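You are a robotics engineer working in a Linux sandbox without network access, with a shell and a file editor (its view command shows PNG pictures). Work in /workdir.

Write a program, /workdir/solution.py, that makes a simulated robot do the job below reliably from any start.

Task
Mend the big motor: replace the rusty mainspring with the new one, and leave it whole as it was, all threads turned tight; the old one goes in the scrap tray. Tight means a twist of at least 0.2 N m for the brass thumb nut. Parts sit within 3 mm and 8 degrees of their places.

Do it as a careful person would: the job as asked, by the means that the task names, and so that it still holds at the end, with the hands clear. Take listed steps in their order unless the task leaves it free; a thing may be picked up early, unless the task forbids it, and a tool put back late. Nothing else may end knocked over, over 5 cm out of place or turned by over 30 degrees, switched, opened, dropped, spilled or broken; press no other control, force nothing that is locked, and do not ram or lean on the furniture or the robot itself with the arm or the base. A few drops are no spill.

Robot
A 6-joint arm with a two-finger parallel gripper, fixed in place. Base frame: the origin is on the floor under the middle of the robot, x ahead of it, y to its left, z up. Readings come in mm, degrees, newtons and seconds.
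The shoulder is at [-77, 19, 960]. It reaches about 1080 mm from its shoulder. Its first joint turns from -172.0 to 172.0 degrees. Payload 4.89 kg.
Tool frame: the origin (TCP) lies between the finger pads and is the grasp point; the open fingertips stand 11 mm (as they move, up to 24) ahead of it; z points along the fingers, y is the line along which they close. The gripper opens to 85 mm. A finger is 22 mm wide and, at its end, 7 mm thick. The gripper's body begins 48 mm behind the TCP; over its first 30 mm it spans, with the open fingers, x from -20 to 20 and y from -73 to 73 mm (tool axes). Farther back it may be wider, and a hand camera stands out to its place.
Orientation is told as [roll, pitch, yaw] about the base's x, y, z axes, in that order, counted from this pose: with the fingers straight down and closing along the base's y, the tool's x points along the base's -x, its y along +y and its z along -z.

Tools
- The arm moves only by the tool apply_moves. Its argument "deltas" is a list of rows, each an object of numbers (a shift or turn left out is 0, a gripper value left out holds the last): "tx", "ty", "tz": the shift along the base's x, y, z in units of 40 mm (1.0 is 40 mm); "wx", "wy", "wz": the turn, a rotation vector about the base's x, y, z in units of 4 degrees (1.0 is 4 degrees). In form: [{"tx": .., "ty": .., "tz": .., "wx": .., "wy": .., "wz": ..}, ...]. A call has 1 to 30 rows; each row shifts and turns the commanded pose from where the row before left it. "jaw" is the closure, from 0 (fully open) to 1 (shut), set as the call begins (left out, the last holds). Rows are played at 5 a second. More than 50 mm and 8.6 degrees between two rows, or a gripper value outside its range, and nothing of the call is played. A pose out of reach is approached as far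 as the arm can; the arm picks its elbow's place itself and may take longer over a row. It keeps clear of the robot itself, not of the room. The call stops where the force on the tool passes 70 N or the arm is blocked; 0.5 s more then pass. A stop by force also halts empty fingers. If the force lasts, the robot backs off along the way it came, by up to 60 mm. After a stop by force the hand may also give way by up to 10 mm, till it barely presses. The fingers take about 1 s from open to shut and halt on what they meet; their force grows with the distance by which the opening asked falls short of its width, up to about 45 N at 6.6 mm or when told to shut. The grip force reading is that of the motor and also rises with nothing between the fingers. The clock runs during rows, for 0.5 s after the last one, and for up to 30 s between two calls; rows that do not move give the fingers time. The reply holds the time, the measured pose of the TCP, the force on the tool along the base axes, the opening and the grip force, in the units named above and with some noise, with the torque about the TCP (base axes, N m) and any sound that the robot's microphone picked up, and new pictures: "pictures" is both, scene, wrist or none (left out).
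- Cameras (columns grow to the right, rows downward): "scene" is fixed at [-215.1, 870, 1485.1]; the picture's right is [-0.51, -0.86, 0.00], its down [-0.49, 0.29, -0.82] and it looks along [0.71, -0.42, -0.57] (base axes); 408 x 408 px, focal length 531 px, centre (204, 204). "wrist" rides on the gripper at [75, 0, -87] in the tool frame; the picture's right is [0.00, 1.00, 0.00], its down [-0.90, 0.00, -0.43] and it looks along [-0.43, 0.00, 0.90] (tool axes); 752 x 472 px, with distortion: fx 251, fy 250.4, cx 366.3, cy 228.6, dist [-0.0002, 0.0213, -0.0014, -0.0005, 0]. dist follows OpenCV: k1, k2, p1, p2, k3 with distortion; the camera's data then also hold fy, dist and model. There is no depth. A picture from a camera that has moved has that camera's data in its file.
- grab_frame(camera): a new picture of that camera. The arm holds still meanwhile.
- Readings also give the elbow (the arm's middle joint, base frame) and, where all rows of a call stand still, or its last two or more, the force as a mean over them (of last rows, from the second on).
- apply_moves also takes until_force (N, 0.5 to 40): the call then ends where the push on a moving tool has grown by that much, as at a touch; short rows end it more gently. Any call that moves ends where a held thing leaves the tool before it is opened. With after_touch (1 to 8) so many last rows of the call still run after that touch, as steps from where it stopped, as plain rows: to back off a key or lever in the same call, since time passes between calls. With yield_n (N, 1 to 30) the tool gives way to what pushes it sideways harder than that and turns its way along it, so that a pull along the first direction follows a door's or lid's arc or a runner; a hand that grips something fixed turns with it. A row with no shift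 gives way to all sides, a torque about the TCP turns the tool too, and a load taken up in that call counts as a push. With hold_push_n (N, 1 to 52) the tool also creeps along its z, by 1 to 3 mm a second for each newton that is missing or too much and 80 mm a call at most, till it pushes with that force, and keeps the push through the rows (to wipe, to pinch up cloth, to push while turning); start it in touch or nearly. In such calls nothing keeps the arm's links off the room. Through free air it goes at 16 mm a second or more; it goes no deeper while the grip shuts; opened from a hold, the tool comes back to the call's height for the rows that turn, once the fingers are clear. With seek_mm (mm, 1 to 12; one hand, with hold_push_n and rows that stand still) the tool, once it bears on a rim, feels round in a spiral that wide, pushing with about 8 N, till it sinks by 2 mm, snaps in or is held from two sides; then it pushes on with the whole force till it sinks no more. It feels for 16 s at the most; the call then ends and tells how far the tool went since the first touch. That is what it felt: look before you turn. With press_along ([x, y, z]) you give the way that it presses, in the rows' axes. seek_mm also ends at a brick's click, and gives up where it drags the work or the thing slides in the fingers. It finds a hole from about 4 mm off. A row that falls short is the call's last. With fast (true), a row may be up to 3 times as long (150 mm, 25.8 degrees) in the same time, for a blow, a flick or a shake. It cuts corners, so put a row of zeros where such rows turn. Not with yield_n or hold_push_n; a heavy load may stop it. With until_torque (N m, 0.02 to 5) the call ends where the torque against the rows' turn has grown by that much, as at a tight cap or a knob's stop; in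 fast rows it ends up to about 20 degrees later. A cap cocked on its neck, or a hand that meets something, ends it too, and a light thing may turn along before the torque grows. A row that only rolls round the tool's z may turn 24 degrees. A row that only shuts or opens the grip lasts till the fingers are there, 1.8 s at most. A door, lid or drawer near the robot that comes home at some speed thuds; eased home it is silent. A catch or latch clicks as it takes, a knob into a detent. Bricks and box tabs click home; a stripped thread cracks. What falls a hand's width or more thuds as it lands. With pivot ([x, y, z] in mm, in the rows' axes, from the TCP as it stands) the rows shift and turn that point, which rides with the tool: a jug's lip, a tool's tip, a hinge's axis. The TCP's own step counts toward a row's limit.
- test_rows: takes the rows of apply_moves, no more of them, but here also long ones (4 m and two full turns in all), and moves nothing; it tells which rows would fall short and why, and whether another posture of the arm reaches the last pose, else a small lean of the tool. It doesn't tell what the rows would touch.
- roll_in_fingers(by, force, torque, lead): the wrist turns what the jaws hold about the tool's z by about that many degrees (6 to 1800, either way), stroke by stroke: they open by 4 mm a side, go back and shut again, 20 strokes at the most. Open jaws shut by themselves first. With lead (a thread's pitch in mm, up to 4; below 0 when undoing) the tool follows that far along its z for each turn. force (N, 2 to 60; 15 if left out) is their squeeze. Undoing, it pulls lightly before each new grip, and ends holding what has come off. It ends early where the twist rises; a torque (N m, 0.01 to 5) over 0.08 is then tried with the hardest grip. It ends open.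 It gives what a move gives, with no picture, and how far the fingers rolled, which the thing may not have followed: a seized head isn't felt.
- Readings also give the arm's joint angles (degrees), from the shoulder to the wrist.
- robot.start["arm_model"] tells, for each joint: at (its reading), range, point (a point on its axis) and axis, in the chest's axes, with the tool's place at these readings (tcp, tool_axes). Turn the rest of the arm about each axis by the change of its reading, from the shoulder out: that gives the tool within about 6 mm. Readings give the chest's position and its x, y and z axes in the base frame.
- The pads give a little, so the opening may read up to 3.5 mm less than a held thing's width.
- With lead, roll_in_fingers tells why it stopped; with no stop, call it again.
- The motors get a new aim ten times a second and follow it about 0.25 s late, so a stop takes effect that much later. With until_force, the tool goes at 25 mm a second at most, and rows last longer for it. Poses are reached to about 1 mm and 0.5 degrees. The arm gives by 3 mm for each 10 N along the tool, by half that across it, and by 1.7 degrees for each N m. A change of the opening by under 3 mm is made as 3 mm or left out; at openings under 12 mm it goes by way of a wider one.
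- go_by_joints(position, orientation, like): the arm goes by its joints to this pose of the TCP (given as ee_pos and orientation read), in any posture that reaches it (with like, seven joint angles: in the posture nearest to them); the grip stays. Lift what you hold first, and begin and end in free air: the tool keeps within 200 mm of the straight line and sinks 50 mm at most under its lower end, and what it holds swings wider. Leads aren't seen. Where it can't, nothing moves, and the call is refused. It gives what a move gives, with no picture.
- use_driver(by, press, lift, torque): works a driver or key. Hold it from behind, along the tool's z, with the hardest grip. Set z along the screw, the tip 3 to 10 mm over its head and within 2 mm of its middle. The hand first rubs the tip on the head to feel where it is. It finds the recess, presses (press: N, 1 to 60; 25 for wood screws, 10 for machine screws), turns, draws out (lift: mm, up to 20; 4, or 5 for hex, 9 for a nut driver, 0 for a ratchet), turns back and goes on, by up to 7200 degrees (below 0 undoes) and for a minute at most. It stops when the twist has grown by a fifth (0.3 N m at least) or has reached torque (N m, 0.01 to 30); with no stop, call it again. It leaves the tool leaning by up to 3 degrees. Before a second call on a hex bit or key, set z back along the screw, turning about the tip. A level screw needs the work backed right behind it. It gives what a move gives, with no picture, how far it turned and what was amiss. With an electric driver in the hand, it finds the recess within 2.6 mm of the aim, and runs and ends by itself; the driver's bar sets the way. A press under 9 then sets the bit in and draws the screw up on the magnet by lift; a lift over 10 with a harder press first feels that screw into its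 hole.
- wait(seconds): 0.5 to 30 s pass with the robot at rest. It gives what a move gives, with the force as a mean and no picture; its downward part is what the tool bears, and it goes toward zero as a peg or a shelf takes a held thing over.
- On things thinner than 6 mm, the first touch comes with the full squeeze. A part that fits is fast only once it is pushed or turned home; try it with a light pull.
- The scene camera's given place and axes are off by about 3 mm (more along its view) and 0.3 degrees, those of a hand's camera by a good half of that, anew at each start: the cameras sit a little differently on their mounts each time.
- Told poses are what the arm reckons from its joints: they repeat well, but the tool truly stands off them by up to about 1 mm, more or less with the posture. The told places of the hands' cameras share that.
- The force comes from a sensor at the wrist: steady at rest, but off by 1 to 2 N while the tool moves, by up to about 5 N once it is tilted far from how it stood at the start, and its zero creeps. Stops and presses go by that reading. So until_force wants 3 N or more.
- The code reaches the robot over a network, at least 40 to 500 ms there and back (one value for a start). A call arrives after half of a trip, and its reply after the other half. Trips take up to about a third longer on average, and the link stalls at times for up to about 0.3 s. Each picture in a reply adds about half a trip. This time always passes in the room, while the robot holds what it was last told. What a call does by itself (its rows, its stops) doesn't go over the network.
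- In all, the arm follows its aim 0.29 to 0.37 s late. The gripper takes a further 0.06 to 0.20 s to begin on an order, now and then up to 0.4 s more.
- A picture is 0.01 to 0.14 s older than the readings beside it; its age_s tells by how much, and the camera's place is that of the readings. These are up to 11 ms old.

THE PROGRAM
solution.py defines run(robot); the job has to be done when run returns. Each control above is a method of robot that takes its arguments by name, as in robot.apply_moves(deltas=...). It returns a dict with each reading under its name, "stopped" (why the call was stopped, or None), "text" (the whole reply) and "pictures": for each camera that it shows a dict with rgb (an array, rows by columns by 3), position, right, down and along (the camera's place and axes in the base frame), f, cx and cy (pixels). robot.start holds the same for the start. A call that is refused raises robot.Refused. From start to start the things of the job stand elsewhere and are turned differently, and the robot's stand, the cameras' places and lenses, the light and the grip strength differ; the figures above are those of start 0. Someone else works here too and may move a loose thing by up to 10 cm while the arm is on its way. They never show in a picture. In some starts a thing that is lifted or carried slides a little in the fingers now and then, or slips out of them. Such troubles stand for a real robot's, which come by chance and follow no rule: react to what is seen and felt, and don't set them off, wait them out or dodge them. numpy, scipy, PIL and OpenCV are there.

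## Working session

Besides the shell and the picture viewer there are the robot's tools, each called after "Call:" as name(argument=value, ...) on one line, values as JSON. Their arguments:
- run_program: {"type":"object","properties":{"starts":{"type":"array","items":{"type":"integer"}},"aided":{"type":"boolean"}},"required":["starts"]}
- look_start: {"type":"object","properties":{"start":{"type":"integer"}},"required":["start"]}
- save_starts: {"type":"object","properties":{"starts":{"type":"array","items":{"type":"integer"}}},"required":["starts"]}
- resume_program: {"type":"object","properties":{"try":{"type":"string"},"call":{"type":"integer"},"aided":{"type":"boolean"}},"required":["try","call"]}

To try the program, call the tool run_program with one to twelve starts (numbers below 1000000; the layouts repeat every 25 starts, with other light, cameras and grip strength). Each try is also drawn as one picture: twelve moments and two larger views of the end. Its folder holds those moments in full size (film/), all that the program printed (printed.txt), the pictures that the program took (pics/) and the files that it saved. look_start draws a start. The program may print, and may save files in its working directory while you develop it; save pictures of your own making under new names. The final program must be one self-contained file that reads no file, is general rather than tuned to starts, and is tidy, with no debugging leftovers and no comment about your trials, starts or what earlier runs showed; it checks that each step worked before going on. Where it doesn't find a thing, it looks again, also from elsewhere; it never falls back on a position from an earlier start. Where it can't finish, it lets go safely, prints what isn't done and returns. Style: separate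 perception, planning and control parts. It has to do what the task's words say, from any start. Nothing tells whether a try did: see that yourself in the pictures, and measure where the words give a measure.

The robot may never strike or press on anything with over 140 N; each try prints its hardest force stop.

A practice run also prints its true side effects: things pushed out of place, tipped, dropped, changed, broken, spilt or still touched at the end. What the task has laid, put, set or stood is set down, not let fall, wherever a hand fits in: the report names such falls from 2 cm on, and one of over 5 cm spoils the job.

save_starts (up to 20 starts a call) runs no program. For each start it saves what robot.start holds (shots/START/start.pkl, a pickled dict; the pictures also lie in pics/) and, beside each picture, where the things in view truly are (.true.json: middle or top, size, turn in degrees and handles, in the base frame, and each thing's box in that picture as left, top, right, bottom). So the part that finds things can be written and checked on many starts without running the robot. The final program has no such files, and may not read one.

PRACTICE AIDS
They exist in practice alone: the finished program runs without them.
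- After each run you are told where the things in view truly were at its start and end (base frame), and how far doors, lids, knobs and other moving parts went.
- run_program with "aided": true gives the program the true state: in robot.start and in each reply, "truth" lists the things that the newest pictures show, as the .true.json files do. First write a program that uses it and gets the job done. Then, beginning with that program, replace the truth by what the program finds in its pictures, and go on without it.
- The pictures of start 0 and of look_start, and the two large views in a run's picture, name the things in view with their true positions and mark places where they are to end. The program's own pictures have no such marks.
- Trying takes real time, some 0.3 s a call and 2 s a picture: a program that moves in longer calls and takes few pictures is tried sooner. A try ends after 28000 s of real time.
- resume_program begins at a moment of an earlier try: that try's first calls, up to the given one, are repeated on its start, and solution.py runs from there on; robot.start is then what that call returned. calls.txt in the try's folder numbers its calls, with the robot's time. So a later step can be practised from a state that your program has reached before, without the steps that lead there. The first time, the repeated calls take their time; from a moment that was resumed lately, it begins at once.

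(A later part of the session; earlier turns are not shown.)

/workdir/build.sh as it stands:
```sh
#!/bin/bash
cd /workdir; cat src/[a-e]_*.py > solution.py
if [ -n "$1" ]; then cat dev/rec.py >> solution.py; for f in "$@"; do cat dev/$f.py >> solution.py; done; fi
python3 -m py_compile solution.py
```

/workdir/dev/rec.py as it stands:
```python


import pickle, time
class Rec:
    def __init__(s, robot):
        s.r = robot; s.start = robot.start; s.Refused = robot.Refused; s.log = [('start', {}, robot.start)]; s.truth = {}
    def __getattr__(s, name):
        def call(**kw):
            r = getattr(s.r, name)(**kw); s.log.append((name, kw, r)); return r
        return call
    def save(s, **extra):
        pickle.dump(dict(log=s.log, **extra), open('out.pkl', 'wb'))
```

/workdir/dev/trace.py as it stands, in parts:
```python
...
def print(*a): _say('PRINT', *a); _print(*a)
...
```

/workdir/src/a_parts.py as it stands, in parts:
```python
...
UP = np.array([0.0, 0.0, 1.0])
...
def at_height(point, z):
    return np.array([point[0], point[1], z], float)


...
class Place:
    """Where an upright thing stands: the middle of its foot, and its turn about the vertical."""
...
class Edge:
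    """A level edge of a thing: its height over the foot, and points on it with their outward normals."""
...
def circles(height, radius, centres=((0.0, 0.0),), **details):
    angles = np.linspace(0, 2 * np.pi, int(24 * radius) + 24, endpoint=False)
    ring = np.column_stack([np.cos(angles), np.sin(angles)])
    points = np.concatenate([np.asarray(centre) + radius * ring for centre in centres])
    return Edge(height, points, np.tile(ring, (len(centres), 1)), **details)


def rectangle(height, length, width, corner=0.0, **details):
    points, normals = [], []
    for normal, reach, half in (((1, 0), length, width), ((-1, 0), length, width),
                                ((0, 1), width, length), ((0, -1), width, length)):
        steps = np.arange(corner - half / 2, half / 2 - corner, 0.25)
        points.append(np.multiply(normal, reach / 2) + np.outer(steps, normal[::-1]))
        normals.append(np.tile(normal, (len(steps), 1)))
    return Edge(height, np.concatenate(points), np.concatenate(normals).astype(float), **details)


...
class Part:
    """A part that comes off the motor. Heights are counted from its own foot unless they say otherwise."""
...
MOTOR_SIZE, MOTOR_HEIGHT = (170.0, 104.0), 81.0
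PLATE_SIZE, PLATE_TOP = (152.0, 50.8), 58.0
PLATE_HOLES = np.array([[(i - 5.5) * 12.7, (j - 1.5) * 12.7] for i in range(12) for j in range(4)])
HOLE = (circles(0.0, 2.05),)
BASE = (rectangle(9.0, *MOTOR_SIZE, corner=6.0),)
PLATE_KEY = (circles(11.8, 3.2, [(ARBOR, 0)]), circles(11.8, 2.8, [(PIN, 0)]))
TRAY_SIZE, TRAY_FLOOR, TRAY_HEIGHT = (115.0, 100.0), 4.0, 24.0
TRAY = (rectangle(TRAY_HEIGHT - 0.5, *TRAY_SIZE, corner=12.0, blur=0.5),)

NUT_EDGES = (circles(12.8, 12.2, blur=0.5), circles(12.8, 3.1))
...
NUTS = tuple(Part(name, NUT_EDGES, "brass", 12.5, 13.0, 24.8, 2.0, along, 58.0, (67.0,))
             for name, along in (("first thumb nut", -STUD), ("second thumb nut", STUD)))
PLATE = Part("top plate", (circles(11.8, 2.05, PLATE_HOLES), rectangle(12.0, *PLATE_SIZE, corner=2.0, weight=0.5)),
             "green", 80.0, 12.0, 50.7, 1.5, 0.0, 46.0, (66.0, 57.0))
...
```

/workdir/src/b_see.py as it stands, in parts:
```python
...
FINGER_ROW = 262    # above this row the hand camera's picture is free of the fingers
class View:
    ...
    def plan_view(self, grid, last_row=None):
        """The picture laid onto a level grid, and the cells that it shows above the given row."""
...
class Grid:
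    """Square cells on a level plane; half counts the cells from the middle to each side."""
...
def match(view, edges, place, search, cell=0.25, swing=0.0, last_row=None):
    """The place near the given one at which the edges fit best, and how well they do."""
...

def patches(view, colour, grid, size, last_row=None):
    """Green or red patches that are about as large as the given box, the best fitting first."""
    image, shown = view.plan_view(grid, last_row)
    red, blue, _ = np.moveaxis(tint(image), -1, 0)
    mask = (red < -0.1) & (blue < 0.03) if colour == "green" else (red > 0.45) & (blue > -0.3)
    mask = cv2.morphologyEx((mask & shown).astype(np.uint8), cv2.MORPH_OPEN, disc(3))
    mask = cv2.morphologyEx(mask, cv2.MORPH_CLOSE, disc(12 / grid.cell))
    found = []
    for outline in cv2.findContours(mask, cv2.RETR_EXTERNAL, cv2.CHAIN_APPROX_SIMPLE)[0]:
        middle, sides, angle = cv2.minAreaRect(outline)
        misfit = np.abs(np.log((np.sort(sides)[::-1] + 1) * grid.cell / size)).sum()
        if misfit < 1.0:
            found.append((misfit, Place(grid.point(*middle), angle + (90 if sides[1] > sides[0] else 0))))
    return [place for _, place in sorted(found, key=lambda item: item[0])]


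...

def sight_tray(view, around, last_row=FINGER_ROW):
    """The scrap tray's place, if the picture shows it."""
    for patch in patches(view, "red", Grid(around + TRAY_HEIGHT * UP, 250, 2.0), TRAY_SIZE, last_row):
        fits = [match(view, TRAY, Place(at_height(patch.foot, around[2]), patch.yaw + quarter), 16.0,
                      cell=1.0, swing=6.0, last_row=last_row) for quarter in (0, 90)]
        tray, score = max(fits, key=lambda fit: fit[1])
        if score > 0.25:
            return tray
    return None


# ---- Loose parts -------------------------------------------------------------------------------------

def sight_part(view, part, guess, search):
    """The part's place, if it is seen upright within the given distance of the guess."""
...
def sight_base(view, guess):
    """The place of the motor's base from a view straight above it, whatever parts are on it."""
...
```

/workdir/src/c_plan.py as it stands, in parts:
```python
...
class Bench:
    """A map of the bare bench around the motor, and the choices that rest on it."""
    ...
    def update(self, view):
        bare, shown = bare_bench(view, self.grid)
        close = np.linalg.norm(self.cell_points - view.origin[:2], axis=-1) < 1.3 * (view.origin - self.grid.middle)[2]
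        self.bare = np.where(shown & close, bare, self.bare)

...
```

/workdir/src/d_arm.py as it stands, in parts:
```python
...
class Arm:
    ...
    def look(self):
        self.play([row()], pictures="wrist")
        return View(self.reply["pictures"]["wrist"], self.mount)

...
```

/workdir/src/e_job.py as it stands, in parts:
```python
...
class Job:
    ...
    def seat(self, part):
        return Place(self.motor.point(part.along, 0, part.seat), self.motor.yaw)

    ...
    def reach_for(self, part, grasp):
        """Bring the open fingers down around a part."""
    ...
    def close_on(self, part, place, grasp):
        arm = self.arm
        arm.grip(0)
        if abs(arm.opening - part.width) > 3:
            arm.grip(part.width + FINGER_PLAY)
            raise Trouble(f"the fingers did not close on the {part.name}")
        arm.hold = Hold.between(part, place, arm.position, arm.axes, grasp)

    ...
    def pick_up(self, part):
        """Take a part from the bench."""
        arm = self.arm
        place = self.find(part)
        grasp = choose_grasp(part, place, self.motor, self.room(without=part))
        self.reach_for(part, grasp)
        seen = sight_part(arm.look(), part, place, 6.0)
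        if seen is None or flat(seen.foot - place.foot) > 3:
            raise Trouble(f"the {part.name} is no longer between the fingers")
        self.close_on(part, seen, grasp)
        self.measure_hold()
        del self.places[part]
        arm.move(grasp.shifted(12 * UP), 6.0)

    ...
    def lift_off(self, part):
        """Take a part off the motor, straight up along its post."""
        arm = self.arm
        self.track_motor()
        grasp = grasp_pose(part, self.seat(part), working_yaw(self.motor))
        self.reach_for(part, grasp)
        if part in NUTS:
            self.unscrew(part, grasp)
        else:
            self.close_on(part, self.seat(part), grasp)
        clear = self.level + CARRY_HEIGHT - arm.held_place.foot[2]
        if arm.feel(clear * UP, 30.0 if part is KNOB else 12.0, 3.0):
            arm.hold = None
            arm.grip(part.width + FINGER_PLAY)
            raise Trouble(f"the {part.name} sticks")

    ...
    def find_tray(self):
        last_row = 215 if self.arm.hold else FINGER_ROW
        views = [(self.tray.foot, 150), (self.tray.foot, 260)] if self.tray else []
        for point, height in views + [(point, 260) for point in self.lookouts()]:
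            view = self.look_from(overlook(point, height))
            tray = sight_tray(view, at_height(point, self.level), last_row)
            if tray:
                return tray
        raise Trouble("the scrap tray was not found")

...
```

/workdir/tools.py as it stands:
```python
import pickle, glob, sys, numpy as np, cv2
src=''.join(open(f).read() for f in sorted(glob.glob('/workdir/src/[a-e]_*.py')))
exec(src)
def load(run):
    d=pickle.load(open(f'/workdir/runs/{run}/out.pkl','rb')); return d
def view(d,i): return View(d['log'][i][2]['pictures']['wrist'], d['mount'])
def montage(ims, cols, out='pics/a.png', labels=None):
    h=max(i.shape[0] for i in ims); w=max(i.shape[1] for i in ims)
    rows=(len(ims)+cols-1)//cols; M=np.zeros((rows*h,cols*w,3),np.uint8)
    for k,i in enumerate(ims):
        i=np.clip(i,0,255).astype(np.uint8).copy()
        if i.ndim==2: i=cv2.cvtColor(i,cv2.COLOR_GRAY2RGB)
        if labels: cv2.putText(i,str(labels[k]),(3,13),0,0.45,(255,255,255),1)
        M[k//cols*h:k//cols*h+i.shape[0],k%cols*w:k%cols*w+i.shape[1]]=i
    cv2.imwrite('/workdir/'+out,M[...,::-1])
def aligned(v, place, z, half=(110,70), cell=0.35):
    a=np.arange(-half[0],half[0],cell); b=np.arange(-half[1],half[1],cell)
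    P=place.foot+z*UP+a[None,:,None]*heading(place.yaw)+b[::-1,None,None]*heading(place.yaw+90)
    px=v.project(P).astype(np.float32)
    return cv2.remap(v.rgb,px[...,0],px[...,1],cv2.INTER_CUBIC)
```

View /workdir/pics/a.png

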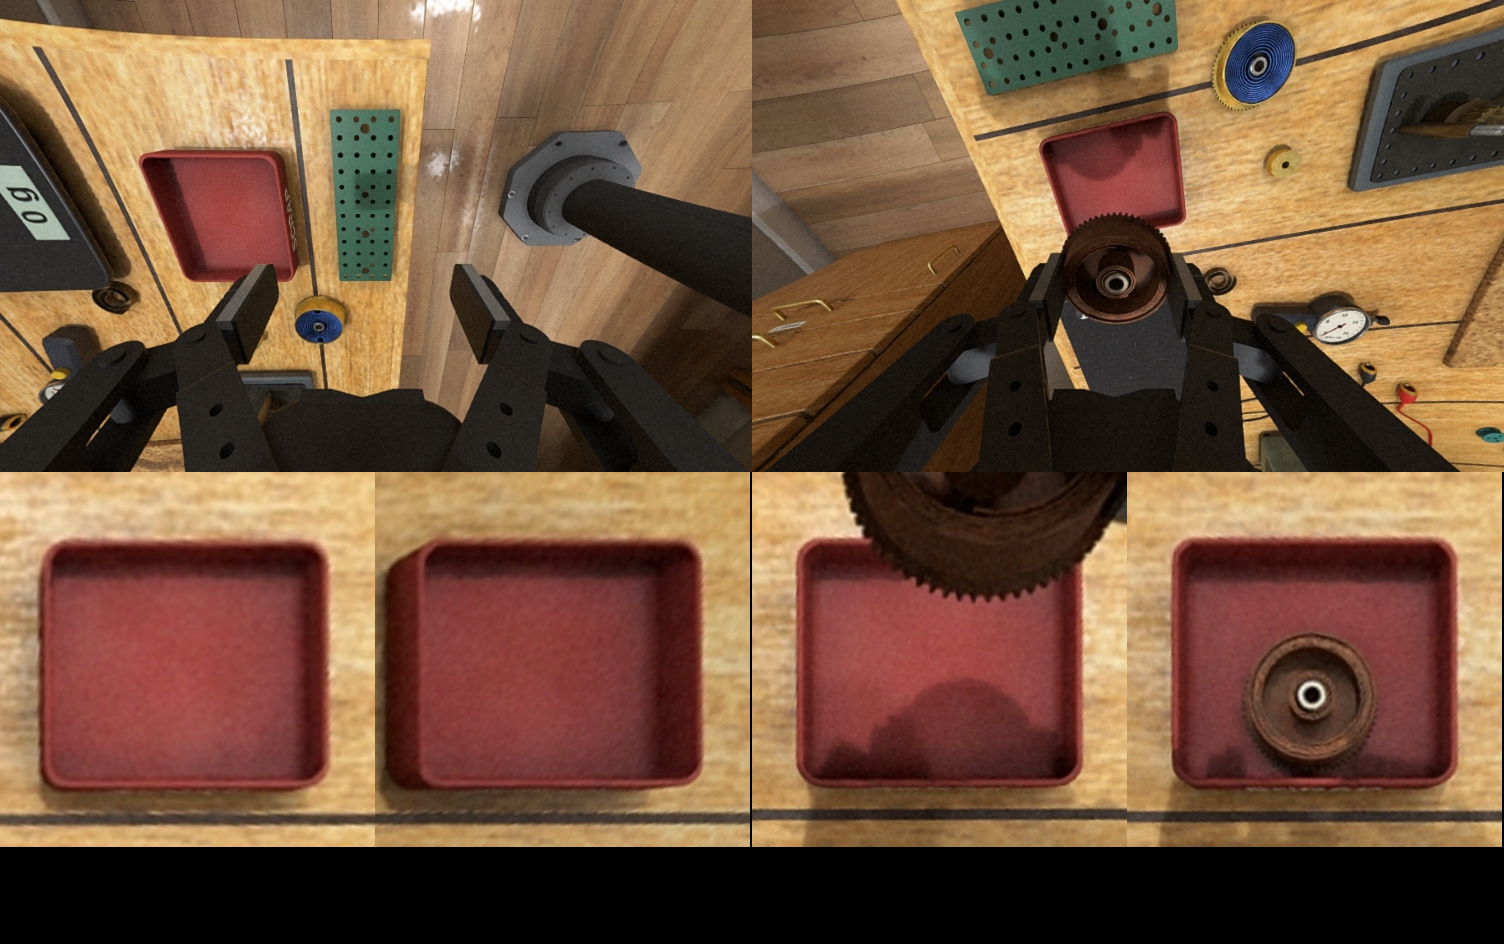

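```bash
cd /workdir && python3 - <<'EOF'
import re
p='src/a_parts.py'; s=open(p).read()
s=s.replace('''def rectangle(height, length, width, corner=0.0, **details):
    points, normals = [], []
    for normal, reach, half in (((1, 0), length, width), ((-1, 0), length, width),
                                ((0, 1), width, length), ((0, -1), width, length)):
        steps = np.arange(corner - half / 2, half / 2 - corner, 0.25)
        points.append(np.multiply(normal, reach / 2) + np.outer(steps, normal[::-1]))
        normals.append(np.tile(normal, (len(steps), 1)))
    return Edge(height, np.concatenate(points), np.concatenate(normals).astype(float), **details)
''','''def sides(height, axis, distance, stretch, **details):
    """Two straight edges that face along an axis at that distance, each stretch mirrored about the axis."""
    steps = np.arange(*stretch, 0.25)
    points = np.array([(side * distance, end * step) for side in (-1, 1) for end in (-1, 1) for step in steps])
    normals = np.sign(points) * (1, 0)
    order = [axis, 1 - axis]
    return Edge(height, points[:, order], normals[:, order], **details)
''')
s=s.replace("BASE = (rectangle(9.0, *MOTOR_SIZE, corner=6.0),)","BASE = (sides(9.0, 0, 84.7, (36, 48)), sides(9.0, 1, 51.7, (0, 80)))")
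s=s.replace("TRAY = (rectangle(TRAY_HEIGHT - 0.5, *TRAY_SIZE, corner=12.0, blur=0.5),)\n","")
s=s.replace('''PLATE = Part("top plate", (circles(11.8, 2.05, PLATE_HOLES), rectangle(12.0, *PLATE_SIZE, corner=2.0, weight=0.5)),''',
'''PLATE = Part("top plate", (circles(11.8, 2.05, PLATE_HOLES), sides(12.0, 0, 76.0, (0, 23), weight=0.25),
                           sides(12.0, 1, 25.4, (0, 74), weight=0.25)),''')
open(p,'w').write(s)
p='src/b_see.py'; s=open(p).read()
a=s.index('def sight_tray'); b=s.index('# ---- Loose parts')
s=s[:a]+'''def sight_tray(view, around, tolerance=1.0):
    """The scrap tray's place, if the picture shows a red patch of its size."""
    for patch in patches(view, "red", Grid(around + TRAY_HEIGHT * UP, 330, 1.5), TRAY_SIZE, FINGER_ROW, tolerance):
        return Place(at_height(patch.foot, around[2]), patch.yaw)
    return None


'''+s[b:]
s=s.replace("def patches(view, colour, grid, size, last_row=None):","def patches(view, colour, grid, size, last_row=None, tolerance=1.0):").replace("if misfit < 1.0:","if misfit < tolerance:")
s=s.replace("middle, sides, angle = cv2.minAreaRect(outline)","middle, box, angle = cv2.minAreaRect(outline)").replace("np.sort(sides)[::-1]","np.sort(box)[::-1]").replace("sides[1] > sides[0]","box[1] > box[0]")
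open(p,'w').write(s)
EOF
cat > t2.py <<'EOF'
from tools import *
d=load('015_start0'); m=Place(np.array([576.1,690.1,760.1]),-44.98)
for i in (23,35,57,76,95,113,130,153,172,199,230,258,291,395,451):
    v=view(d,i); b=sight_base(v,m); print(i,(b.foot-m.foot).round(2),round(b.yaw,2), round(match(v,BASE,b,1)[1],2))
for i in (25,27,29,31,111,160,169):
    v=view(d,i); 
    for tol in (0.1,0.2,1):
        t=sight_tray(v,m.foot,tol)
        if t: print(i,tol,t.foot.round(1),t.yaw); break
EOF
python3 t2.py
```

```text
23 [ 0.23 -0.55  0.  ] -44.94 0.83
35 [-0.28 -0.28  0.  ] -44.93 0.83
57 [-0.03 -0.38  0.  ] -44.82 0.85
76 [-0.09 -0.35  0.  ] -44.96 0.84
95 [ 0.19 -0.27  0.  ] -44.9 0.83
113 [ 0.19 -0.55  0.  ] -44.95 0.85
130 [ 0.1  -0.44  0.  ] -45.0 0.85
153 [-0.02 -0.34  0.  ] -44.95 0.84
172 [-0.14 -0.44  0.  ] -44.94 0.84
199 [ 0.03 -0.52  0.  ] -44.97 0.85
230 [-0.04 -0.5   0.  ] -44.9 0.83
258 [ 0.23 -0.44  0.  ] -44.88 0.83
291 [ 0.01 -0.44  0.  ] -44.85 0.83
395 [ 0.62 -1.18  0.  ] -44.92 0.83
451 [ 0.51 -0.68  0.  ] -44.98 0.83
27 0.1 [781.6 474.1 760.1] 135.0
29 0.1 [779.7 476.  760.1] 135.0
31 1 [764.7 493.2 760.1] 45.0
111 0.2 [792.1 462.9 760.1] 45.0
160 0.1 [783.9 474.1 760.1] 135.0
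169 0.1 [783.5 473.7 760.1] 135.0
```

```bash
cd /workdir && python3 - <<'EOF'
p='src/e_job.py'; s=open(p).read()
s=s.replace('''        last_row = 215 if self.arm.hold else FINGER_ROW
''','').replace("sight_tray(view, at_height(point, self.level), last_row)","sight_tray(view, at_height(point, self.level), 0.15)")
s=s.replace('''        self.reach_for(part, grasp)
        if part in NUTS:
            self.unscrew''','''        self.reach_for(part, grasp)
        sight_part(arm.look(), part, self.seat(part), 4.0)
        if part in NUTS:
            self.unscrew''')
s=s.replace('''            self.close_on(part, self.seat(part), grasp)
''','''            self.close_on(part, self.seat(part), grasp)
            sight_part(arm.look(), part, self.seat(part), 4.0)
''')
open(p,'w').write(s)
EOF
./build.sh trace
```

```text
(no output)
```

Call:
run_program(starts=[2,3,4,9,11,16], aided=true)

```text
start 2: the program ran to its end; ended at 1778 s after 494 calls; force stops 0; side effects: none; picture: runs/016_start2/film.png
truly, at the start (base frame, mm): new mainspring middle [803.0, 557.0, 769.0], turned -45.0 degrees; brass train wheel middle [656.0, 610.0, 795.0], turned -45.0 degrees; green top plate middle [647.0, 619.0, 812.0], turned -45.0 degrees; brass thumb nut middle [602.0, 664.0, 824.0], turned -45.0 degrees; brass thumb nut middle [692.0, 574.0, 824.0], turned -45.0 degrees; black winding knob middle [630.0, 636.0, 832.0], turned -45.0 degrees; rusty mainspring middle [630.0, 636.0, 785.0], turned -45.0 degrees; scrap tray top [856.0, 403.0, 764.0], turned -45.0 degrees
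truly, at the end (base frame, mm): new mainspring middle [630.0, 635.0, 785.0], turned -45.0 degrees; ratchet wheel middle [629.0, 635.0, 804.0], turned -45.0 degrees; brass train wheel middle [655.0, 610.0, 795.0], turned -45.0 degrees; green top plate middle [646.0, 619.0, 812.0], turned -45.0 degrees; brass thumb nut middle [602.0, 663.0, 824.0], turned 48.0 degrees; brass thumb nut middle [691.0, 573.0, 824.0], turned 24.0 degrees; black winding knob middle [541.0, 725.0, 769.0], turned -45.0 degrees; rusty mainspring middle [852.0, 402.0, 773.0], turned -135.0 degrees; scrap tray top [856.0, 403.0, 764.0], turned -45.0 degrees; big clockwork motor middle [646.0, 618.0, 798.0], turned -45.0 degrees; zero button middle [881.0, 676.0, 783.0], slid to -0.0 (shut 0.0, open 3.0); tachometer spindle middle [827.0, 759.0, 770.0], turned to -0.0 degrees (shut 0.0, open 360.0); hand tachometer middle [870.0, 692.0, 772.0], turned 123.0 degrees; broken mainspring middle [891.0, 568.0, 764.0], turned -45.0 degrees; scrap tray middle [856.0, 403.0, 772.0], turned -45.0 degrees; cork work board middle [675.0, 909.0, 764.0], turned -44.0 degrees
truly, parts that move: zero button slides from 0 (shut) to 3 (open) mm: -0 at the start, -0 to -0 on the way, -0 at the end; tachometer spindle turns from 0 (shut) to 360 (open) degrees: -0 at the start, -0 to -0 on the way, -0 at the end; tachometer pointer turns from 0 (shut) to 270 (open) degrees: 0 at the start, 0 to 0 on the way, 0 at the end; kitchen scale tare button slides from 0 (shut) to 2 (open) mm: -0 at the start, -0 to -0 on the way, -0 at the end; smooth black clockwork motor drive shaft turns from 0 (shut) to 360 (open) degrees: 0 at the start, 0 to 0 on the way, 0 at the end; smooth black clockwork motor winding square turns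 from 0 (shut) to -360 (open) degrees: 0 at the start, 0 to 0 on the way, 0 at the end; electric motor reversing lever turns from 0 (shut) to 28 (open) degrees: 0 at the start, 0 to 0 on the way, 0 at the end; smooth black motor brake lever turns from 0 (shut) to -22 (open) degrees: 0 at the start, 0 to 0 on the way, 0 at the end
the winding knob is no longer between the fingers; trying again
the winding knob is no longer between the fingers; trying again
the winding knob is no longer between the fingers; trying again
the winding knob is no longer between the fingers; trying again
the winding knob is no longer between the fingers; trying again
the winding knob is no longer between the fingers; trying again
Stopped: the winding knob could not be dealt with. Not done: put on the winding knob.

start 3: the program ran to its end; ended at 1736 s after 457 calls; force stops 0; side effects: none; picture: runs/016_start3/film.png
truly, at the start (base frame, mm): new mainspring middle [697.0, 513.0, 769.0], turned -120.0 degrees; brass train wheel middle [620.0, 645.0, 795.0], turned -45.0 degrees; green top plate middle [612.0, 654.0, 812.0], turned -45.0 degrees; brass thumb nut middle [567.0, 699.0, 824.0], turned -45.0 degrees; brass thumb nut middle [657.0, 609.0, 824.0], turned -45.0 degrees; black winding knob middle [595.0, 671.0, 832.0], turned -45.0 degrees; rusty mainspring middle [595.0, 671.0, 785.0], turned -45.0 degrees; scrap tray top [820.0, 438.0, 764.0], turned -45.0 degrees
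truly, at the end (base frame, mm): new mainspring middle [595.0, 671.0, 785.0], turned -120.0 degrees; brass train wheel middle [621.0, 646.0, 795.0], turned -45.0 degrees; green top plate middle [612.0, 654.0, 812.0], turned -46.0 degrees; brass thumb nut middle [567.0, 699.0, 824.0], turned 43.0 degrees; brass thumb nut middle [657.0, 609.0, 824.0], turned 23.0 degrees; black winding knob middle [595.0, 671.0, 832.0], turned -45.0 degrees; rusty mainspring middle [821.0, 439.0, 773.0], turned -135.0 degrees; scrap tray top [820.0, 438.0, 764.0], turned -45.0 degrees; big clockwork motor middle [612.0, 654.0, 798.0], turned -45.0 degrees; zero button middle [845.0, 711.0, 783.0], slid to -0.0 (shut 0.0, open 3.0); tachometer spindle middle [791.0, 794.0, 770.0], turned to -0.0 degrees (shut 0.0, open 360.0); hand tachometer middle [834.0, 728.0, 772.0], turned 123.0 degrees; broken mainspring middle [855.0, 603.0, 764.0], turned -45.0 degrees; scrap tray middle [820.0, 438.0, 772.0], turned -45.0 degrees; cork work board middle [640.0, 944.0, 764.0], turned -44.0 degrees; black lead plug middle [859.0, 874.0, 767.0], turned -45.0 degrees
truly, parts that move: tachometer spindle turns from 0 (shut) to 360 (open) degrees: -0 at the start, -0 to -0 on the way, -0 at the end; tachometer pointer turns from 0 (shut) to 270 (open) degrees: 0 at the start, 0 to 0 on the way, 0 at the end; zero button slides from 0 (shut) to 3 (open) mm: -0 at the start, -0 to -0 on the way, -0 at the end; kitchen scale tare button slides from 0 (shut) to 2 (open) mm: -0 at the start, -0 to -0 on the way, -0 at the end; smooth black motor brake lever turns from 0 (shut) to -22 (open) degrees: 0 at the start, 0 to 0 on the way, 0 at the end; smooth black motor reversing lever turns from 0 (shut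) to -20 (open) degrees: 0 at the start, 0 to 0 on the way, 0 at the end; smooth black clockwork motor winding square turns from 0 (shut) to -360 (open) degrees: 0 at the start, 0 to 0 on the way, 0 at the end
The motor is mended.

start 4: the program ran to its end; ended at 1663 s after 479 calls; force stops 0; side effects: none; picture: runs/016_start4/film.png
truly, at the start (base frame, mm): new mainspring middle [645.0, 372.0, 769.0], turned 150.0 degrees; brass train wheel middle [585.0, 539.0, 795.0], turned -45.0 degrees; green top plate middle [576.0, 548.0, 812.0], turned -45.0 degrees; brass thumb nut middle [531.0, 593.0, 824.0], turned -45.0 degrees; brass thumb nut middle [621.0, 503.0, 824.0], turned -45.0 degrees; black winding knob middle [559.0, 565.0, 832.0], turned -45.0 degrees; rusty mainspring middle [559.0, 565.0, 785.0], turned -45.0 degrees; scrap tray top [785.0, 332.0, 764.0], turned -45.0 degrees
truly, at the end (base frame, mm): new mainspring middle [559.0, 565.0, 785.0], turned 150.0 degrees; brass train wheel middle [585.0, 539.0, 795.0], turned -44.0 degrees; green top plate middle [575.0, 548.0, 812.0], turned -45.0 degrees; brass thumb nut middle [531.0, 592.0, 824.0], turned 47.0 degrees; brass thumb nut middle [621.0, 503.0, 824.0], turned 26.0 degrees; black winding knob middle [559.0, 565.0, 832.0], turned -44.0 degrees; rusty mainspring middle [783.0, 331.0, 773.0], turned -134.0 degrees; scrap tray top [785.0, 332.0, 764.0], turned -45.0 degrees; big clockwork motor middle [576.0, 548.0, 798.0], turned -45.0 degrees; zero button middle [810.0, 605.0, 783.0], slid to -0.0 (shut 0.0, open 3.0); tachometer spindle middle [756.0, 688.0, 770.0], turned to -0.0 degrees (shut 0.0, open 360.0); hand tachometer middle [799.0,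 622.0, 772.0], turned 123.0 degrees; broken mainspring middle [820.0, 497.0, 764.0], turned -45.0 degrees; scrap tray middle [785.0, 332.0, 772.0], turned -45.0 degrees; cork work board middle [605.0, 838.0, 764.0], turned -44.0 degrees; black lead plug middle [824.0, 767.0, 767.0], turned -45.0 degrees
truly, parts that move: tachometer spindle turns from 0 (shut) to 360 (open) degrees: -0 at the start, -0 to -0 on the way, -0 at the end; kitchen scale tare button slides from 0 (shut) to 2 (open) mm: -0 at the start, -0 to -0 on the way, -0 at the end; tachometer pointer turns from 0 (shut) to 270 (open) degrees: 0 at the start, 0 to 0 on the way, 0 at the end; zero button slides from 0 (shut) to 3 (open) mm: -0 at the start, -0 to -0 on the way, -0 at the end; smooth black clockwork motor winding square turns from 0 (shut) to -360 (open) degrees: 0 at the start, 0 to 0 on the way, 0 at the end; smooth black clockwork motor drive shaft turns from 0 (shut) to 360 (open) degrees: 0 at the start, 0 to 0 on the way, 0 at the end; smooth black motor brake lever turns from 0 (shut) to -22 (open) degrees: 0 at the start, 0 to 0 on the way, 0 at the end; smooth black motor reversing lever turns from 0 (shut) to -20 (open) degrees: 0 at the start, 0 to 0 on the way, 0 at the end
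the train wheel is no longer between the fingers; trying again
The motor is mended.

start 9: the program ran to its end; ended at 921 s after 249 calls; force stops 0; side effects: k4 barrel on the floor; picture: runs/016_start9/film.png
truly, at the start (base frame, mm): new mainspring middle [436.0, 607.0, 769.0], turned 110.0 degrees; brass train wheel middle [514.0, 681.0, 795.0], turned -45.0 degrees; green top plate middle [506.0, 689.0, 812.0], turned -45.0 degrees; brass thumb nut middle [461.0, 734.0, 824.0], turned -45.0 degrees; brass thumb nut middle [550.0, 645.0, 824.0], turned -45.0 degrees; black winding knob middle [489.0, 706.0, 832.0], turned -45.0 degrees; rusty mainspring middle [489.0, 706.0, 785.0], turned -45.0 degrees; scrap tray top [642.0, 544.0, 764.0], turned 99.0 degrees
truly, at the end (base frame, mm): ratchet wheel middle [295.0, 690.0, 770.0], turned -45.0 degrees; brass train wheel middle [527.0, 499.0, 779.0], turned -45.0 degrees; green top plate middle [315.0, 853.0, 766.0], turned -45.0 degrees; brass thumb nut middle [372.0, 655.0, 766.0], turned -90.0 degrees; brass thumb nut middle [486.0, 542.0, 766.0], turned 73.0 degrees; black winding knob middle [414.0, 810.0, 769.0], turned -45.0 degrees; rusty mainspring middle [641.0, 546.0, 773.0], turned -171.0 degrees; scrap tray top [642.0, 544.0, 764.0], turned 99.0 degrees; big clockwork motor middle [506.0, 690.0, 798.0], turned -45.0 degrees; scrap tray middle [642.0, 544.0, 772.0], turned 99.0 degrees; tachometer spindle middle [685.0, 830.0, 770.0], turned to -0.0 degrees (shut 0.0, open 360.0); hand tachometer middle [728.0, 763.0, 772.0], turned 123.0 degrees; broken mainspring middle [749.0, 639.0, 764.0], turned -45.0 degrees; cork work board middle [534.0, 979.0, 764.0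], turned -44.0 degrees; black lead plug middle [753.0, 909.0, 767.0], turned -45.0 degrees
truly, parts that move: tachometer spindle turns from 0 (shut) to 360 (open) degrees: -0 at the start, -0 to -0 on the way, -0 at the end; tachometer pointer turns from 0 (shut) to 270 (open) degrees: 0 at the start, 0 to 0 on the way, 0 at the end; zero button slides from 0 (shut) to 3 (open) mm: -0 at the start, -0 to -0 on the way, -0 at the end; kitchen scale tare button slides from 0 (shut) to 2 (open) mm: -0 at the start, -0 to -0 on the way, -0 at the end; smooth black clockwork motor drive shaft turns from 0 (shut) to 360 (open) degrees: 0 at the start, 0 to 0 on the way, 0 at the end; electric motor reversing lever turns from 0 (shut) to 28 (open) degrees: 0 at the start, 0 to 0 on the way, 0 at the end; smooth black motor brake lever turns from 0 (shut) to -22 (open) degrees: 0 at the start, 0 to 0 on the way, 0 at the end; smooth black motor reversing lever turns from 0 (shut) to -20 (open) degrees: 0 at the start, 0 to 0 on the way, 0 at the end
the fingers met something on the way to the new mainspring; trying again
the new mainspring has slid in the fingers; trying again
the new mainspring is no longer between the fingers; trying again
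the new mainspring is no longer between the fingers; trying again
Stopped: the arm did not get where it was sent. Not done: put on the new mainspring; put on the train wheel; put on the ratchet wheel; put on the top plate; put on the second thumb nut; put on the first thumb nut; put on the winding knob.

start 11: the program ran to its end; ended at 1718 s after 523 calls; force stops 0; side effects: none; picture: runs/016_start11/film.png
truly, at the start (base frame, mm): new mainspring middle [493.0, 786.0, 769.0], turned -163.0 degrees; brass train wheel middle [620.0, 645.0, 795.0], turned -45.0 degrees; green top plate middle [612.0, 654.0, 812.0], turned -45.0 degrees; brass thumb nut middle [567.0, 699.0, 824.0], turned -45.0 degrees; brass thumb nut middle [657.0, 609.0, 824.0], turned -45.0 degrees; black winding knob middle [595.0, 671.0, 832.0], turned -45.0 degrees; rusty mainspring middle [595.0, 671.0, 785.0], turned -45.0 degrees; scrap tray top [820.0, 438.0, 764.0], turned -45.0 degrees
truly, at the end (base frame, mm): new mainspring middle [595.0, 671.0, 785.0], turned -163.0 degrees; ratchet wheel middle [595.0, 671.0, 804.0], turned -45.0 degrees; brass train wheel middle [621.0, 645.0, 795.0], turned -45.0 degrees; green top plate middle [612.0, 654.0, 812.0], turned -45.0 degrees; brass thumb nut middle [567.0, 699.0, 824.0], turned 47.0 degrees; brass thumb nut middle [656.0, 609.0, 824.0], turned 24.0 degrees; black winding knob middle [478.0, 619.0, 769.0], turned -45.0 degrees; rusty mainspring middle [822.0, 437.0, 773.0], turned -135.0 degrees; scrap tray top [820.0, 438.0, 764.0], turned -45.0 degrees; big clockwork motor middle [612.0, 654.0, 798.0], turned -45.0 degrees; zero button middle [845.0, 711.0, 783.0], slid to -0.0 (shut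 0.0, open 3.0); tachometer spindle middle [791.0, 794.0, 770.0], turned to -0.0 degrees (shut 0.0, open 360.0); hand tachometer middle [834.0, 728.0, 772.0], turned 123.0 degrees; broken mainspring middle [855.0, 603.0, 764.0], turned -45.0 degrees; scrap tray middle [820.0, 438.0, 772.0], turned -45.0 degrees; cork work board middle [640.0, 944.0, 764.0], turned -44.0 degrees
truly, parts that move: tachometer spindle turns from 0 (shut) to 360 (open) degrees: -0 at the start, -0 to -0 on the way, -0 at the end; tachometer pointer turns from 0 (shut) to 270 (open) degrees: 0 at the start, 0 to 0 on the way, 0 at the end; zero button slides from 0 (shut) to 3 (open) mm: -0 at the start, -0 to -0 on the way, -0 at the end; kitchen scale tare button slides from 0 (shut) to 2 (open) mm: -0 at the start, -0 to -0 on the way, -0 at the end; smooth black clockwork motor winding square turns from 0 (shut) to -360 (open) degrees: 0 at the start, 0 to 0 on the way, 0 at the end
the ratchet wheel has slid in the fingers; trying again
the ratchet wheel does not go onto its post; trying again
the winding knob is no longer between the fingers; trying again
the winding knob is no longer between the fingers; trying again
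the winding knob is no longer between the fingers; trying again
the winding knob is no longer between the fingers; trying again
the winding knob is no longer between the fingers; trying again
the winding knob is no longer between the fingers; trying again
Stopped: the winding knob could not be dealt with. Not done: put on the winding knob.

start 16: the program ran to its end; ended at 1739 s after 543 calls; force stops 0; side effects: none; picture: runs/016_start16/film.png
truly, at the start (base frame, mm): new mainspring middle [833.0, 511.0, 769.0], turned 71.0 degrees; brass train wheel middle [656.0, 610.0, 795.0], turned -45.0 degrees; green top plate middle [647.0, 619.0, 812.0], turned -45.0 degrees; brass thumb nut middle [602.0, 664.0, 824.0], turned -45.0 degrees; brass thumb nut middle [692.0, 574.0, 824.0], turned -45.0 degrees; black winding knob middle [630.0, 636.0, 832.0], turned -45.0 degrees; rusty mainspring middle [630.0, 636.0, 785.0], turned -45.0 degrees; scrap tray top [749.0, 407.0, 764.0], turned 52.0 degrees
truly, at the end (base frame, mm): new mainspring middle [630.0, 636.0, 785.0], turned 68.0 degrees; brass train wheel middle [656.0, 609.0, 795.0], turned -37.0 degrees; green top plate middle [648.0, 619.0, 812.0], turned -45.0 degrees; brass thumb nut middle [602.0, 663.0, 824.0], turned 49.0 degrees; brass thumb nut middle [692.0, 574.0, 824.0], turned 23.0 degrees; black winding knob middle [630.0, 635.0, 832.0], turned -44.0 degrees; rusty mainspring middle [748.0, 408.0, 773.0], turned 143.0 degrees; scrap tray top [749.0, 407.0, 764.0], turned 52.0 degrees; big clockwork motor middle [647.0, 619.0, 798.0], turned -45.0 degrees; scrap tray middle [749.0, 407.0, 772.0], turned 52.0 degrees; zero button middle [881.0, 676.0,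 783.0], slid to -0.0 (shut 0.0, open 3.0); tachometer spindle middle [827.0, 759.0, 770.0], turned to -0.0 degrees (shut 0.0, open 360.0); hand tachometer middle [870.0, 692.0, 772.0], turned 123.0 degrees; broken mainspring middle [891.0, 568.0, 764.0], turned -45.0 degrees; cork work board middle [675.0, 909.0, 764.0], turned -44.0 degrees; black lead plug middle [895.0, 838.0, 767.0], turned -45.0 degrees
truly, parts that move: tachometer spindle turns from 0 (shut) to 360 (open) degrees: -0 at the start, -0 to -0 on the way, -0 at the end; tachometer pointer turns from 0 (shut) to 270 (open) degrees: 0 at the start, 0 to 0 on the way, 0 at the end; zero button slides from 0 (shut) to 3 (open) mm: -0 at the start, -0 to -0 on the way, -0 at the end; kitchen scale tare button slides from 0 (shut) to 2 (open) mm: -0 at the start, -0 to -0 on the way, -0 at the end; electric motor reversing lever turns from 0 (shut) to 28 (open) degrees: 0 at the start, 0 to 0 on the way, 0 at the end; smooth black motor brake lever turns from 0 (shut) to -22 (open) degrees: 0 at the start, 0 to 0 on the way, 0 at the end; smooth black motor reversing lever turns from 0 (shut) to -20 (open) degrees: 0 at the start, 0 to 0 on the way, 0 at the end; smooth black clockwork motor winding square turns from 0 (shut) to -360 (open) degrees: 0 at the start, 0 to 0 on the way, 0 at the end
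the new mainspring has slid in the fingers; trying again
the train wheel is no longer between the fingers; trying again
the ratchet wheel has slid in the fingers; trying again
The motor is mended.
```

```bash
cd /workdir; cut -c1-200 runs/016_start9/trace.txt | sed -n '1,12p'; echo ...; cut -c1-200 runs/016_start9/trace.txt | awk '/put_on/{f=1} f'
```

```text
   4     8s   sight_motor ( (498.1 685.6 760.0 y135.00)) -> (505.5 690.0 760.0 y-44.89)
  14    31s   fit_mount ((     ) (505.5 690.0 760.0 y-44.89)) -> ([-0.8, -0.2, -0.1, 0.0, -0.0, 0.1] (506.4 690.0 757.4 y-45.08))
  19    44s     feel ([-0.0, -0.0, -24.0] 4.00 1.00) True [529.9, 666.8, 842.0]  w 8.9
  20    45s   feel_top ( top plate (506.4 690.0 803.4 y-45.08)) -> 3.02
  25    56s   sight_tray ( [506.4, 690.0, 760.5]) -> (631.0 582.8 760.5 y9.46)
  27    61s   sight_tray ( [506.4, 690.0, 760.5]) -> (642.0 543.4 760.5 y99.09)
  29    65s   sight_tray ( [506.4, 690.0, 760.5]) -> (639.4 544.9 760.5 y99.46)
  29    65s > find ( new mainspring)
  31    68s   sight_tray ( [506.4, 690.0, 760.5]) -> (639.8 545.8 760.5 y98.82)
  33    73s    sight new mainspring score 0.92 moved [0.5, -0.5, 0.0] yaw 0.00 TRUE d=[-0.5, -0.2, -0.5] tilt 0 yaw 110.0
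  33    73s > take_off ( winding knob)
  35    76s   motor (506.4 690.0 760.5 y-45.10)
...
 174   749s > put_on ( new mainspring)
 176   754s   motor (506.6 690.3 760.5 y-45.11)
 176   754s > find ( new mainspring)
 178   760s    sight new mainspring score 0.93 moved [0.3, -0.1, 0.0] yaw 0.00 TRUE d=[-0.8, -0.0, -0.5] tilt 0 yaw 110.0
 178   760s   choose_grasp (new mainspring (436.8 607.0 760.5 y-45.08) (506.6 690.3 760.5 y-45.11) ) -> [436.8 607.0 785.2 y74.9 l0]
 180   768s     feel ([-0.2, 0.0, -96.6] 8.00 5.00) True [437.1, 607.2, 793.6]  w 70.3
 180   768s PRINT the fingers met something on the way to the new mainspring; trying again
 180   768s > recover ()
 181   771s > put_on ( new mainspring)
 183   775s   motor (506.7 690.1 760.5 y-45.18)
 183   775s > find ( new mainspring)
 185   780s    sight new mainspring score 0.15 NONE TRUE d=[-21.8, 22.0, -0.5] tilt 0 yaw 112.0
 187   785s   sight_tray ( [506.7, 690.1, 760.5]) -> (638.0 544.6 760.5 y99.21)
 189   790s    sight new mainspring score 0.91 moved [0.6, 0.1, 0.0] yaw 0.00 TRUE d=[-0.8, -0.5, -0.5] tilt 0 yaw 112.0
 189   790s   choose_grasp (new mainspring (415.8 629.5 760.5 y-45.18) (506.7 690.1 760.5 y-45.18) ) -> [415.8 629.5 785.2 y89.8 l0]
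 197   804s    sight new mainspring score 0.80 moved [-0.1, 0.0, 0.0] yaw 0.00 TRUE d=[-0.7, -0.6, -0.5] tilt 0 yaw 112.0
 199   807s    sight new mainspring score 0.73 moved [0.2, -0.3, 0.0] yaw 0.00 TRUE d=[-1.0, -0.3, -0.5] tilt 0 yaw 112.0
 199   807s   measure_hold () -> 0.36
 203   815s    sight new mainspring score 0.70 moved [0.9, -0.5, 0.0] yaw 0.00 TRUE d=[-1.0, 0.2, 0.1] tilt 1 yaw 156.0
 203   815s   measure_hold () -> 1.04
 203   815s PRINT the new mainspring has slid in the fingers; trying again
 203   815s > recover ()
 203   815s > park ()
 203   815s   choose_spot (new mainspring (506.7 690.1 760.5 y-45.18) ) -> (209.8 705.2 760.5 y-45.18)
 206   824s     feel ([-0.0, -0.0, -37.0] 4.00 4.00) False [208.8, 705.8, 794.1] foot (210.3 706.0 769.4 y-45.40) w 51.5
 207   828s     feel ([-0.0, -0.0, -18.0] 4.00 1.00) False [208.2, 705.5, 776.1] foot (209.7 705.7 751.4 y-45.40) w 51.5
 207   828s   choose_spot (new mainspring (506.7 690.1 760.5 y-45.18) ) -> (308.5 620.0 760.5 y-45.18)
 211   838s     feel ([-0.0, -0.0, -37.0] 4.00 4.00) False [307.1, 620.0, 793.0] foot (308.4 620.2 768.3 y-44.90) w 51.5
 212   841s     feel ([-0.0, -0.0, -18.0] 4.00 1.00) True [307.2, 619.6, 785.3] foot (308.5 619.8 760.6 y-44.90) w 51.5
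 213   843s     ! heard: thud
 214   845s > put_on ( new mainspring)
 217   850s   motor (506.5 690.3 760.5 y-45.16)
 217   850s > find ( new mainspring)
 219   856s    sight new mainspring score 0.08 NONE TRUE d=[-751.5, -481.8, -760.5] tilt 0 yaw -156.0
 221   861s   sight_tray ( [506.5, 690.3, 760.5]) -> (617.1 556.8 760.5 y36.87)
 223   865s   sight_tray ( [506.5, 690.3, 760.5]) -> (639.4 546.2 760.5 y99.27)
 225   870s    sight new mainspring score 0.38 moved [-2.3, 3.9, 0.0] yaw 0.00 TRUE d=[-743.3, -730.5, -760.5] tilt 0 yaw -156.0
 225   870s   choose_grasp (new mainspring (300.3 868.5 760.5 y-45.16) (506.5 690.3 760.5 y-45.16) ) -> [300.8 866.8 786.5 y104.8 l8]
 231   882s    sight new mainspring score 0.32 moved [0.2, -4.2, 0.0] yaw 0.00 TRUE d=[-743.5, -726.4, -760.5] tilt 0 yaw -156.0
 231   882s PRINT the new mainspring is no longer between the fingers; trying again
 231   882s > recover ()
 232   885s > put_on ( new mainspring)
 234   888s   motor (506.6 690.3 760.5 y-45.16)
 234   888s > find ( new mainspring)
 236   895s    sight new mainspring score 0.39 NONE TRUE d=[-743.3, -730.5, -760.5] tilt 0 yaw -156.0
 238   897s   sight_tray ( [506.6, 690.3, 760.5]) -> None
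 240   902s    sight new mainspring score 0.38 moved [3.4, 0.1, 0.0] yaw 0.00 TRUE d=[-769.1, -705.1, -760.5] tilt 0 yaw -156.0
 240   902s   choose_grasp (new mainspring (326.1 843.1 760.5 y-45.16) (506.6 690.3 760.5 y-45.16) ) -> [326.1 843.1 785.2 y104.8 l0]
 246   914s    sight new mainspring score 0.29 NONE TRUE d=[-769.1, -705.1, -760.5] tilt 0 yaw -156.0
 246   914s PRINT the new mainspring is no longer between the fingers; trying again
 246   914s > recover ()
 247   917s PRINT Stopped: the arm did not get where it was sent. Not done: put on the new mainspring; put on the train wheel; put on the ratchet wheel; put on the top plate; put on the second thumb n
 247   917s > recover ()
```

```bash
cd /workdir && cat > t2.py <<'EOF'
from tools import *
ims=[];L=[]
for run in ('016_start9','016_start2','016_start11'):
    d=load(run); m=Place(d['foot'],d['yaw'])
    B=Bench(m.foot); R=cv2.getRotationMatrix2D((300,300),m.yaw,1)
    def rot(i): return cv2.warpAffine(i,R,(601,601))[150:400,100:500][::-1]
    for i in (25,29):
        v=view(d,i); im,sh=v.plan_view(B.grid,FINGER_ROW); ims.append(rot(im*sh[...,None])); L.append(f'{run} {i}')
    for i in (25,27,29,31):
        if 'wrist' in d['log'][i][2]['pictures']: B.update(view(d,i))
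    ims.append(rot(B.bare.astype(np.uint8)*255)); L.append('')
montage(ims,3,labels=L)
EOF
python3 t2.py
```

```text
Traceback (most recent call last):
  File "/workdir/t2.py", line 8, in <module>
    v=view(d,i); im,sh=v.plan_view(B.grid,FINGER_ROW); ims.append(rot(im*sh[...,None])); L.append(f'{run} {i}')
  File "/workdir/tools.py", line 6, in view
    def view(d,i): return View(d['log'][i][2]['pictures']['wrist'], d['mount'])
                               ~~~~~~~~~~~~~~~~~~~~~~~~~~^^^^^^^^^
KeyError: 'wrist'
```

View /workdir/pics/a.png

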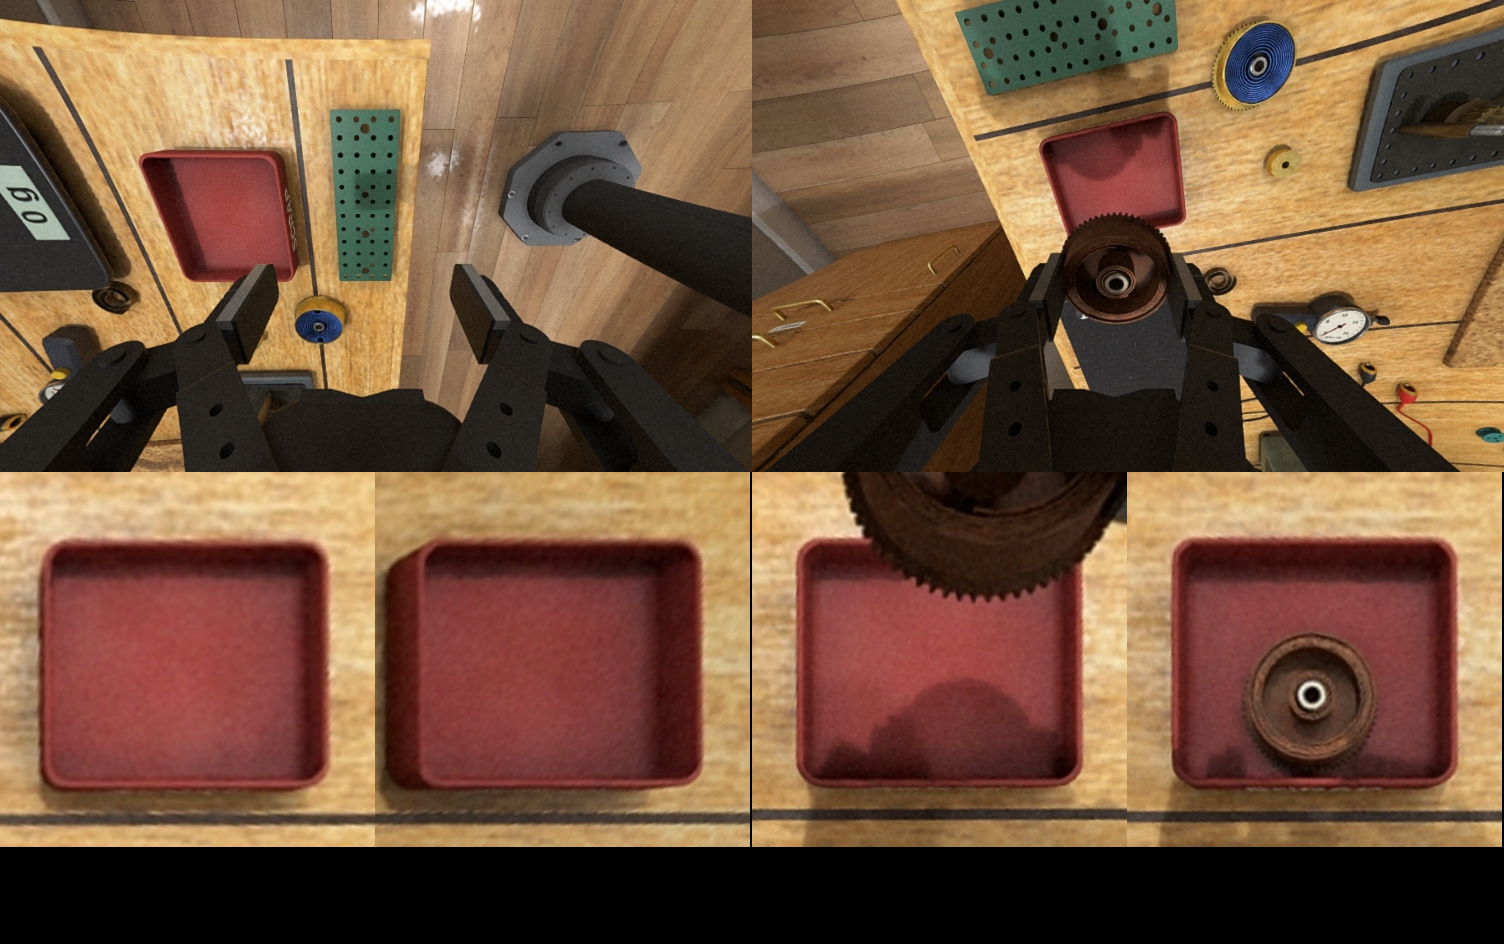

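```bash
cd /workdir && cat >> tools.py <<'EOF'
def calls(run, word):
    return [int(l.split()[0]) for l in open(f'/workdir/runs/{run}/trace.txt') if word in l and l[:4].strip().isdigit()]
EOF
cat > t2.py <<'EOF'
from tools import *
ims=[];L=[]
for run in ('016_start9','016_start2','016_start11','016_start16'):
    d=load(run); m=Place(d['foot'],d['yaw']); S=calls(run,'sight_tray')[:4]
    B=Bench(m.foot); R=cv2.getRotationMatrix2D((300,300),m.yaw,1)
    def rot(i): return cv2.warpAffine(i,R,(601,601))[150:400,100:500][::-1]
    for i in (S[0],S[2]):
        v=view(d,i); im,sh=v.plan_view(B.grid,FINGER_ROW); ims.append(rot(im*sh[...,None])); L.append(f'{run} {i}')
    for i in S: B.update(view(d,i))
    ims.append(rot(B.bare.astype(np.uint8)*255)); L.append('')
montage(ims,3,labels=L)
EOF
rm pics/a.png; python3 t2.py
```

```text
(no output)
```

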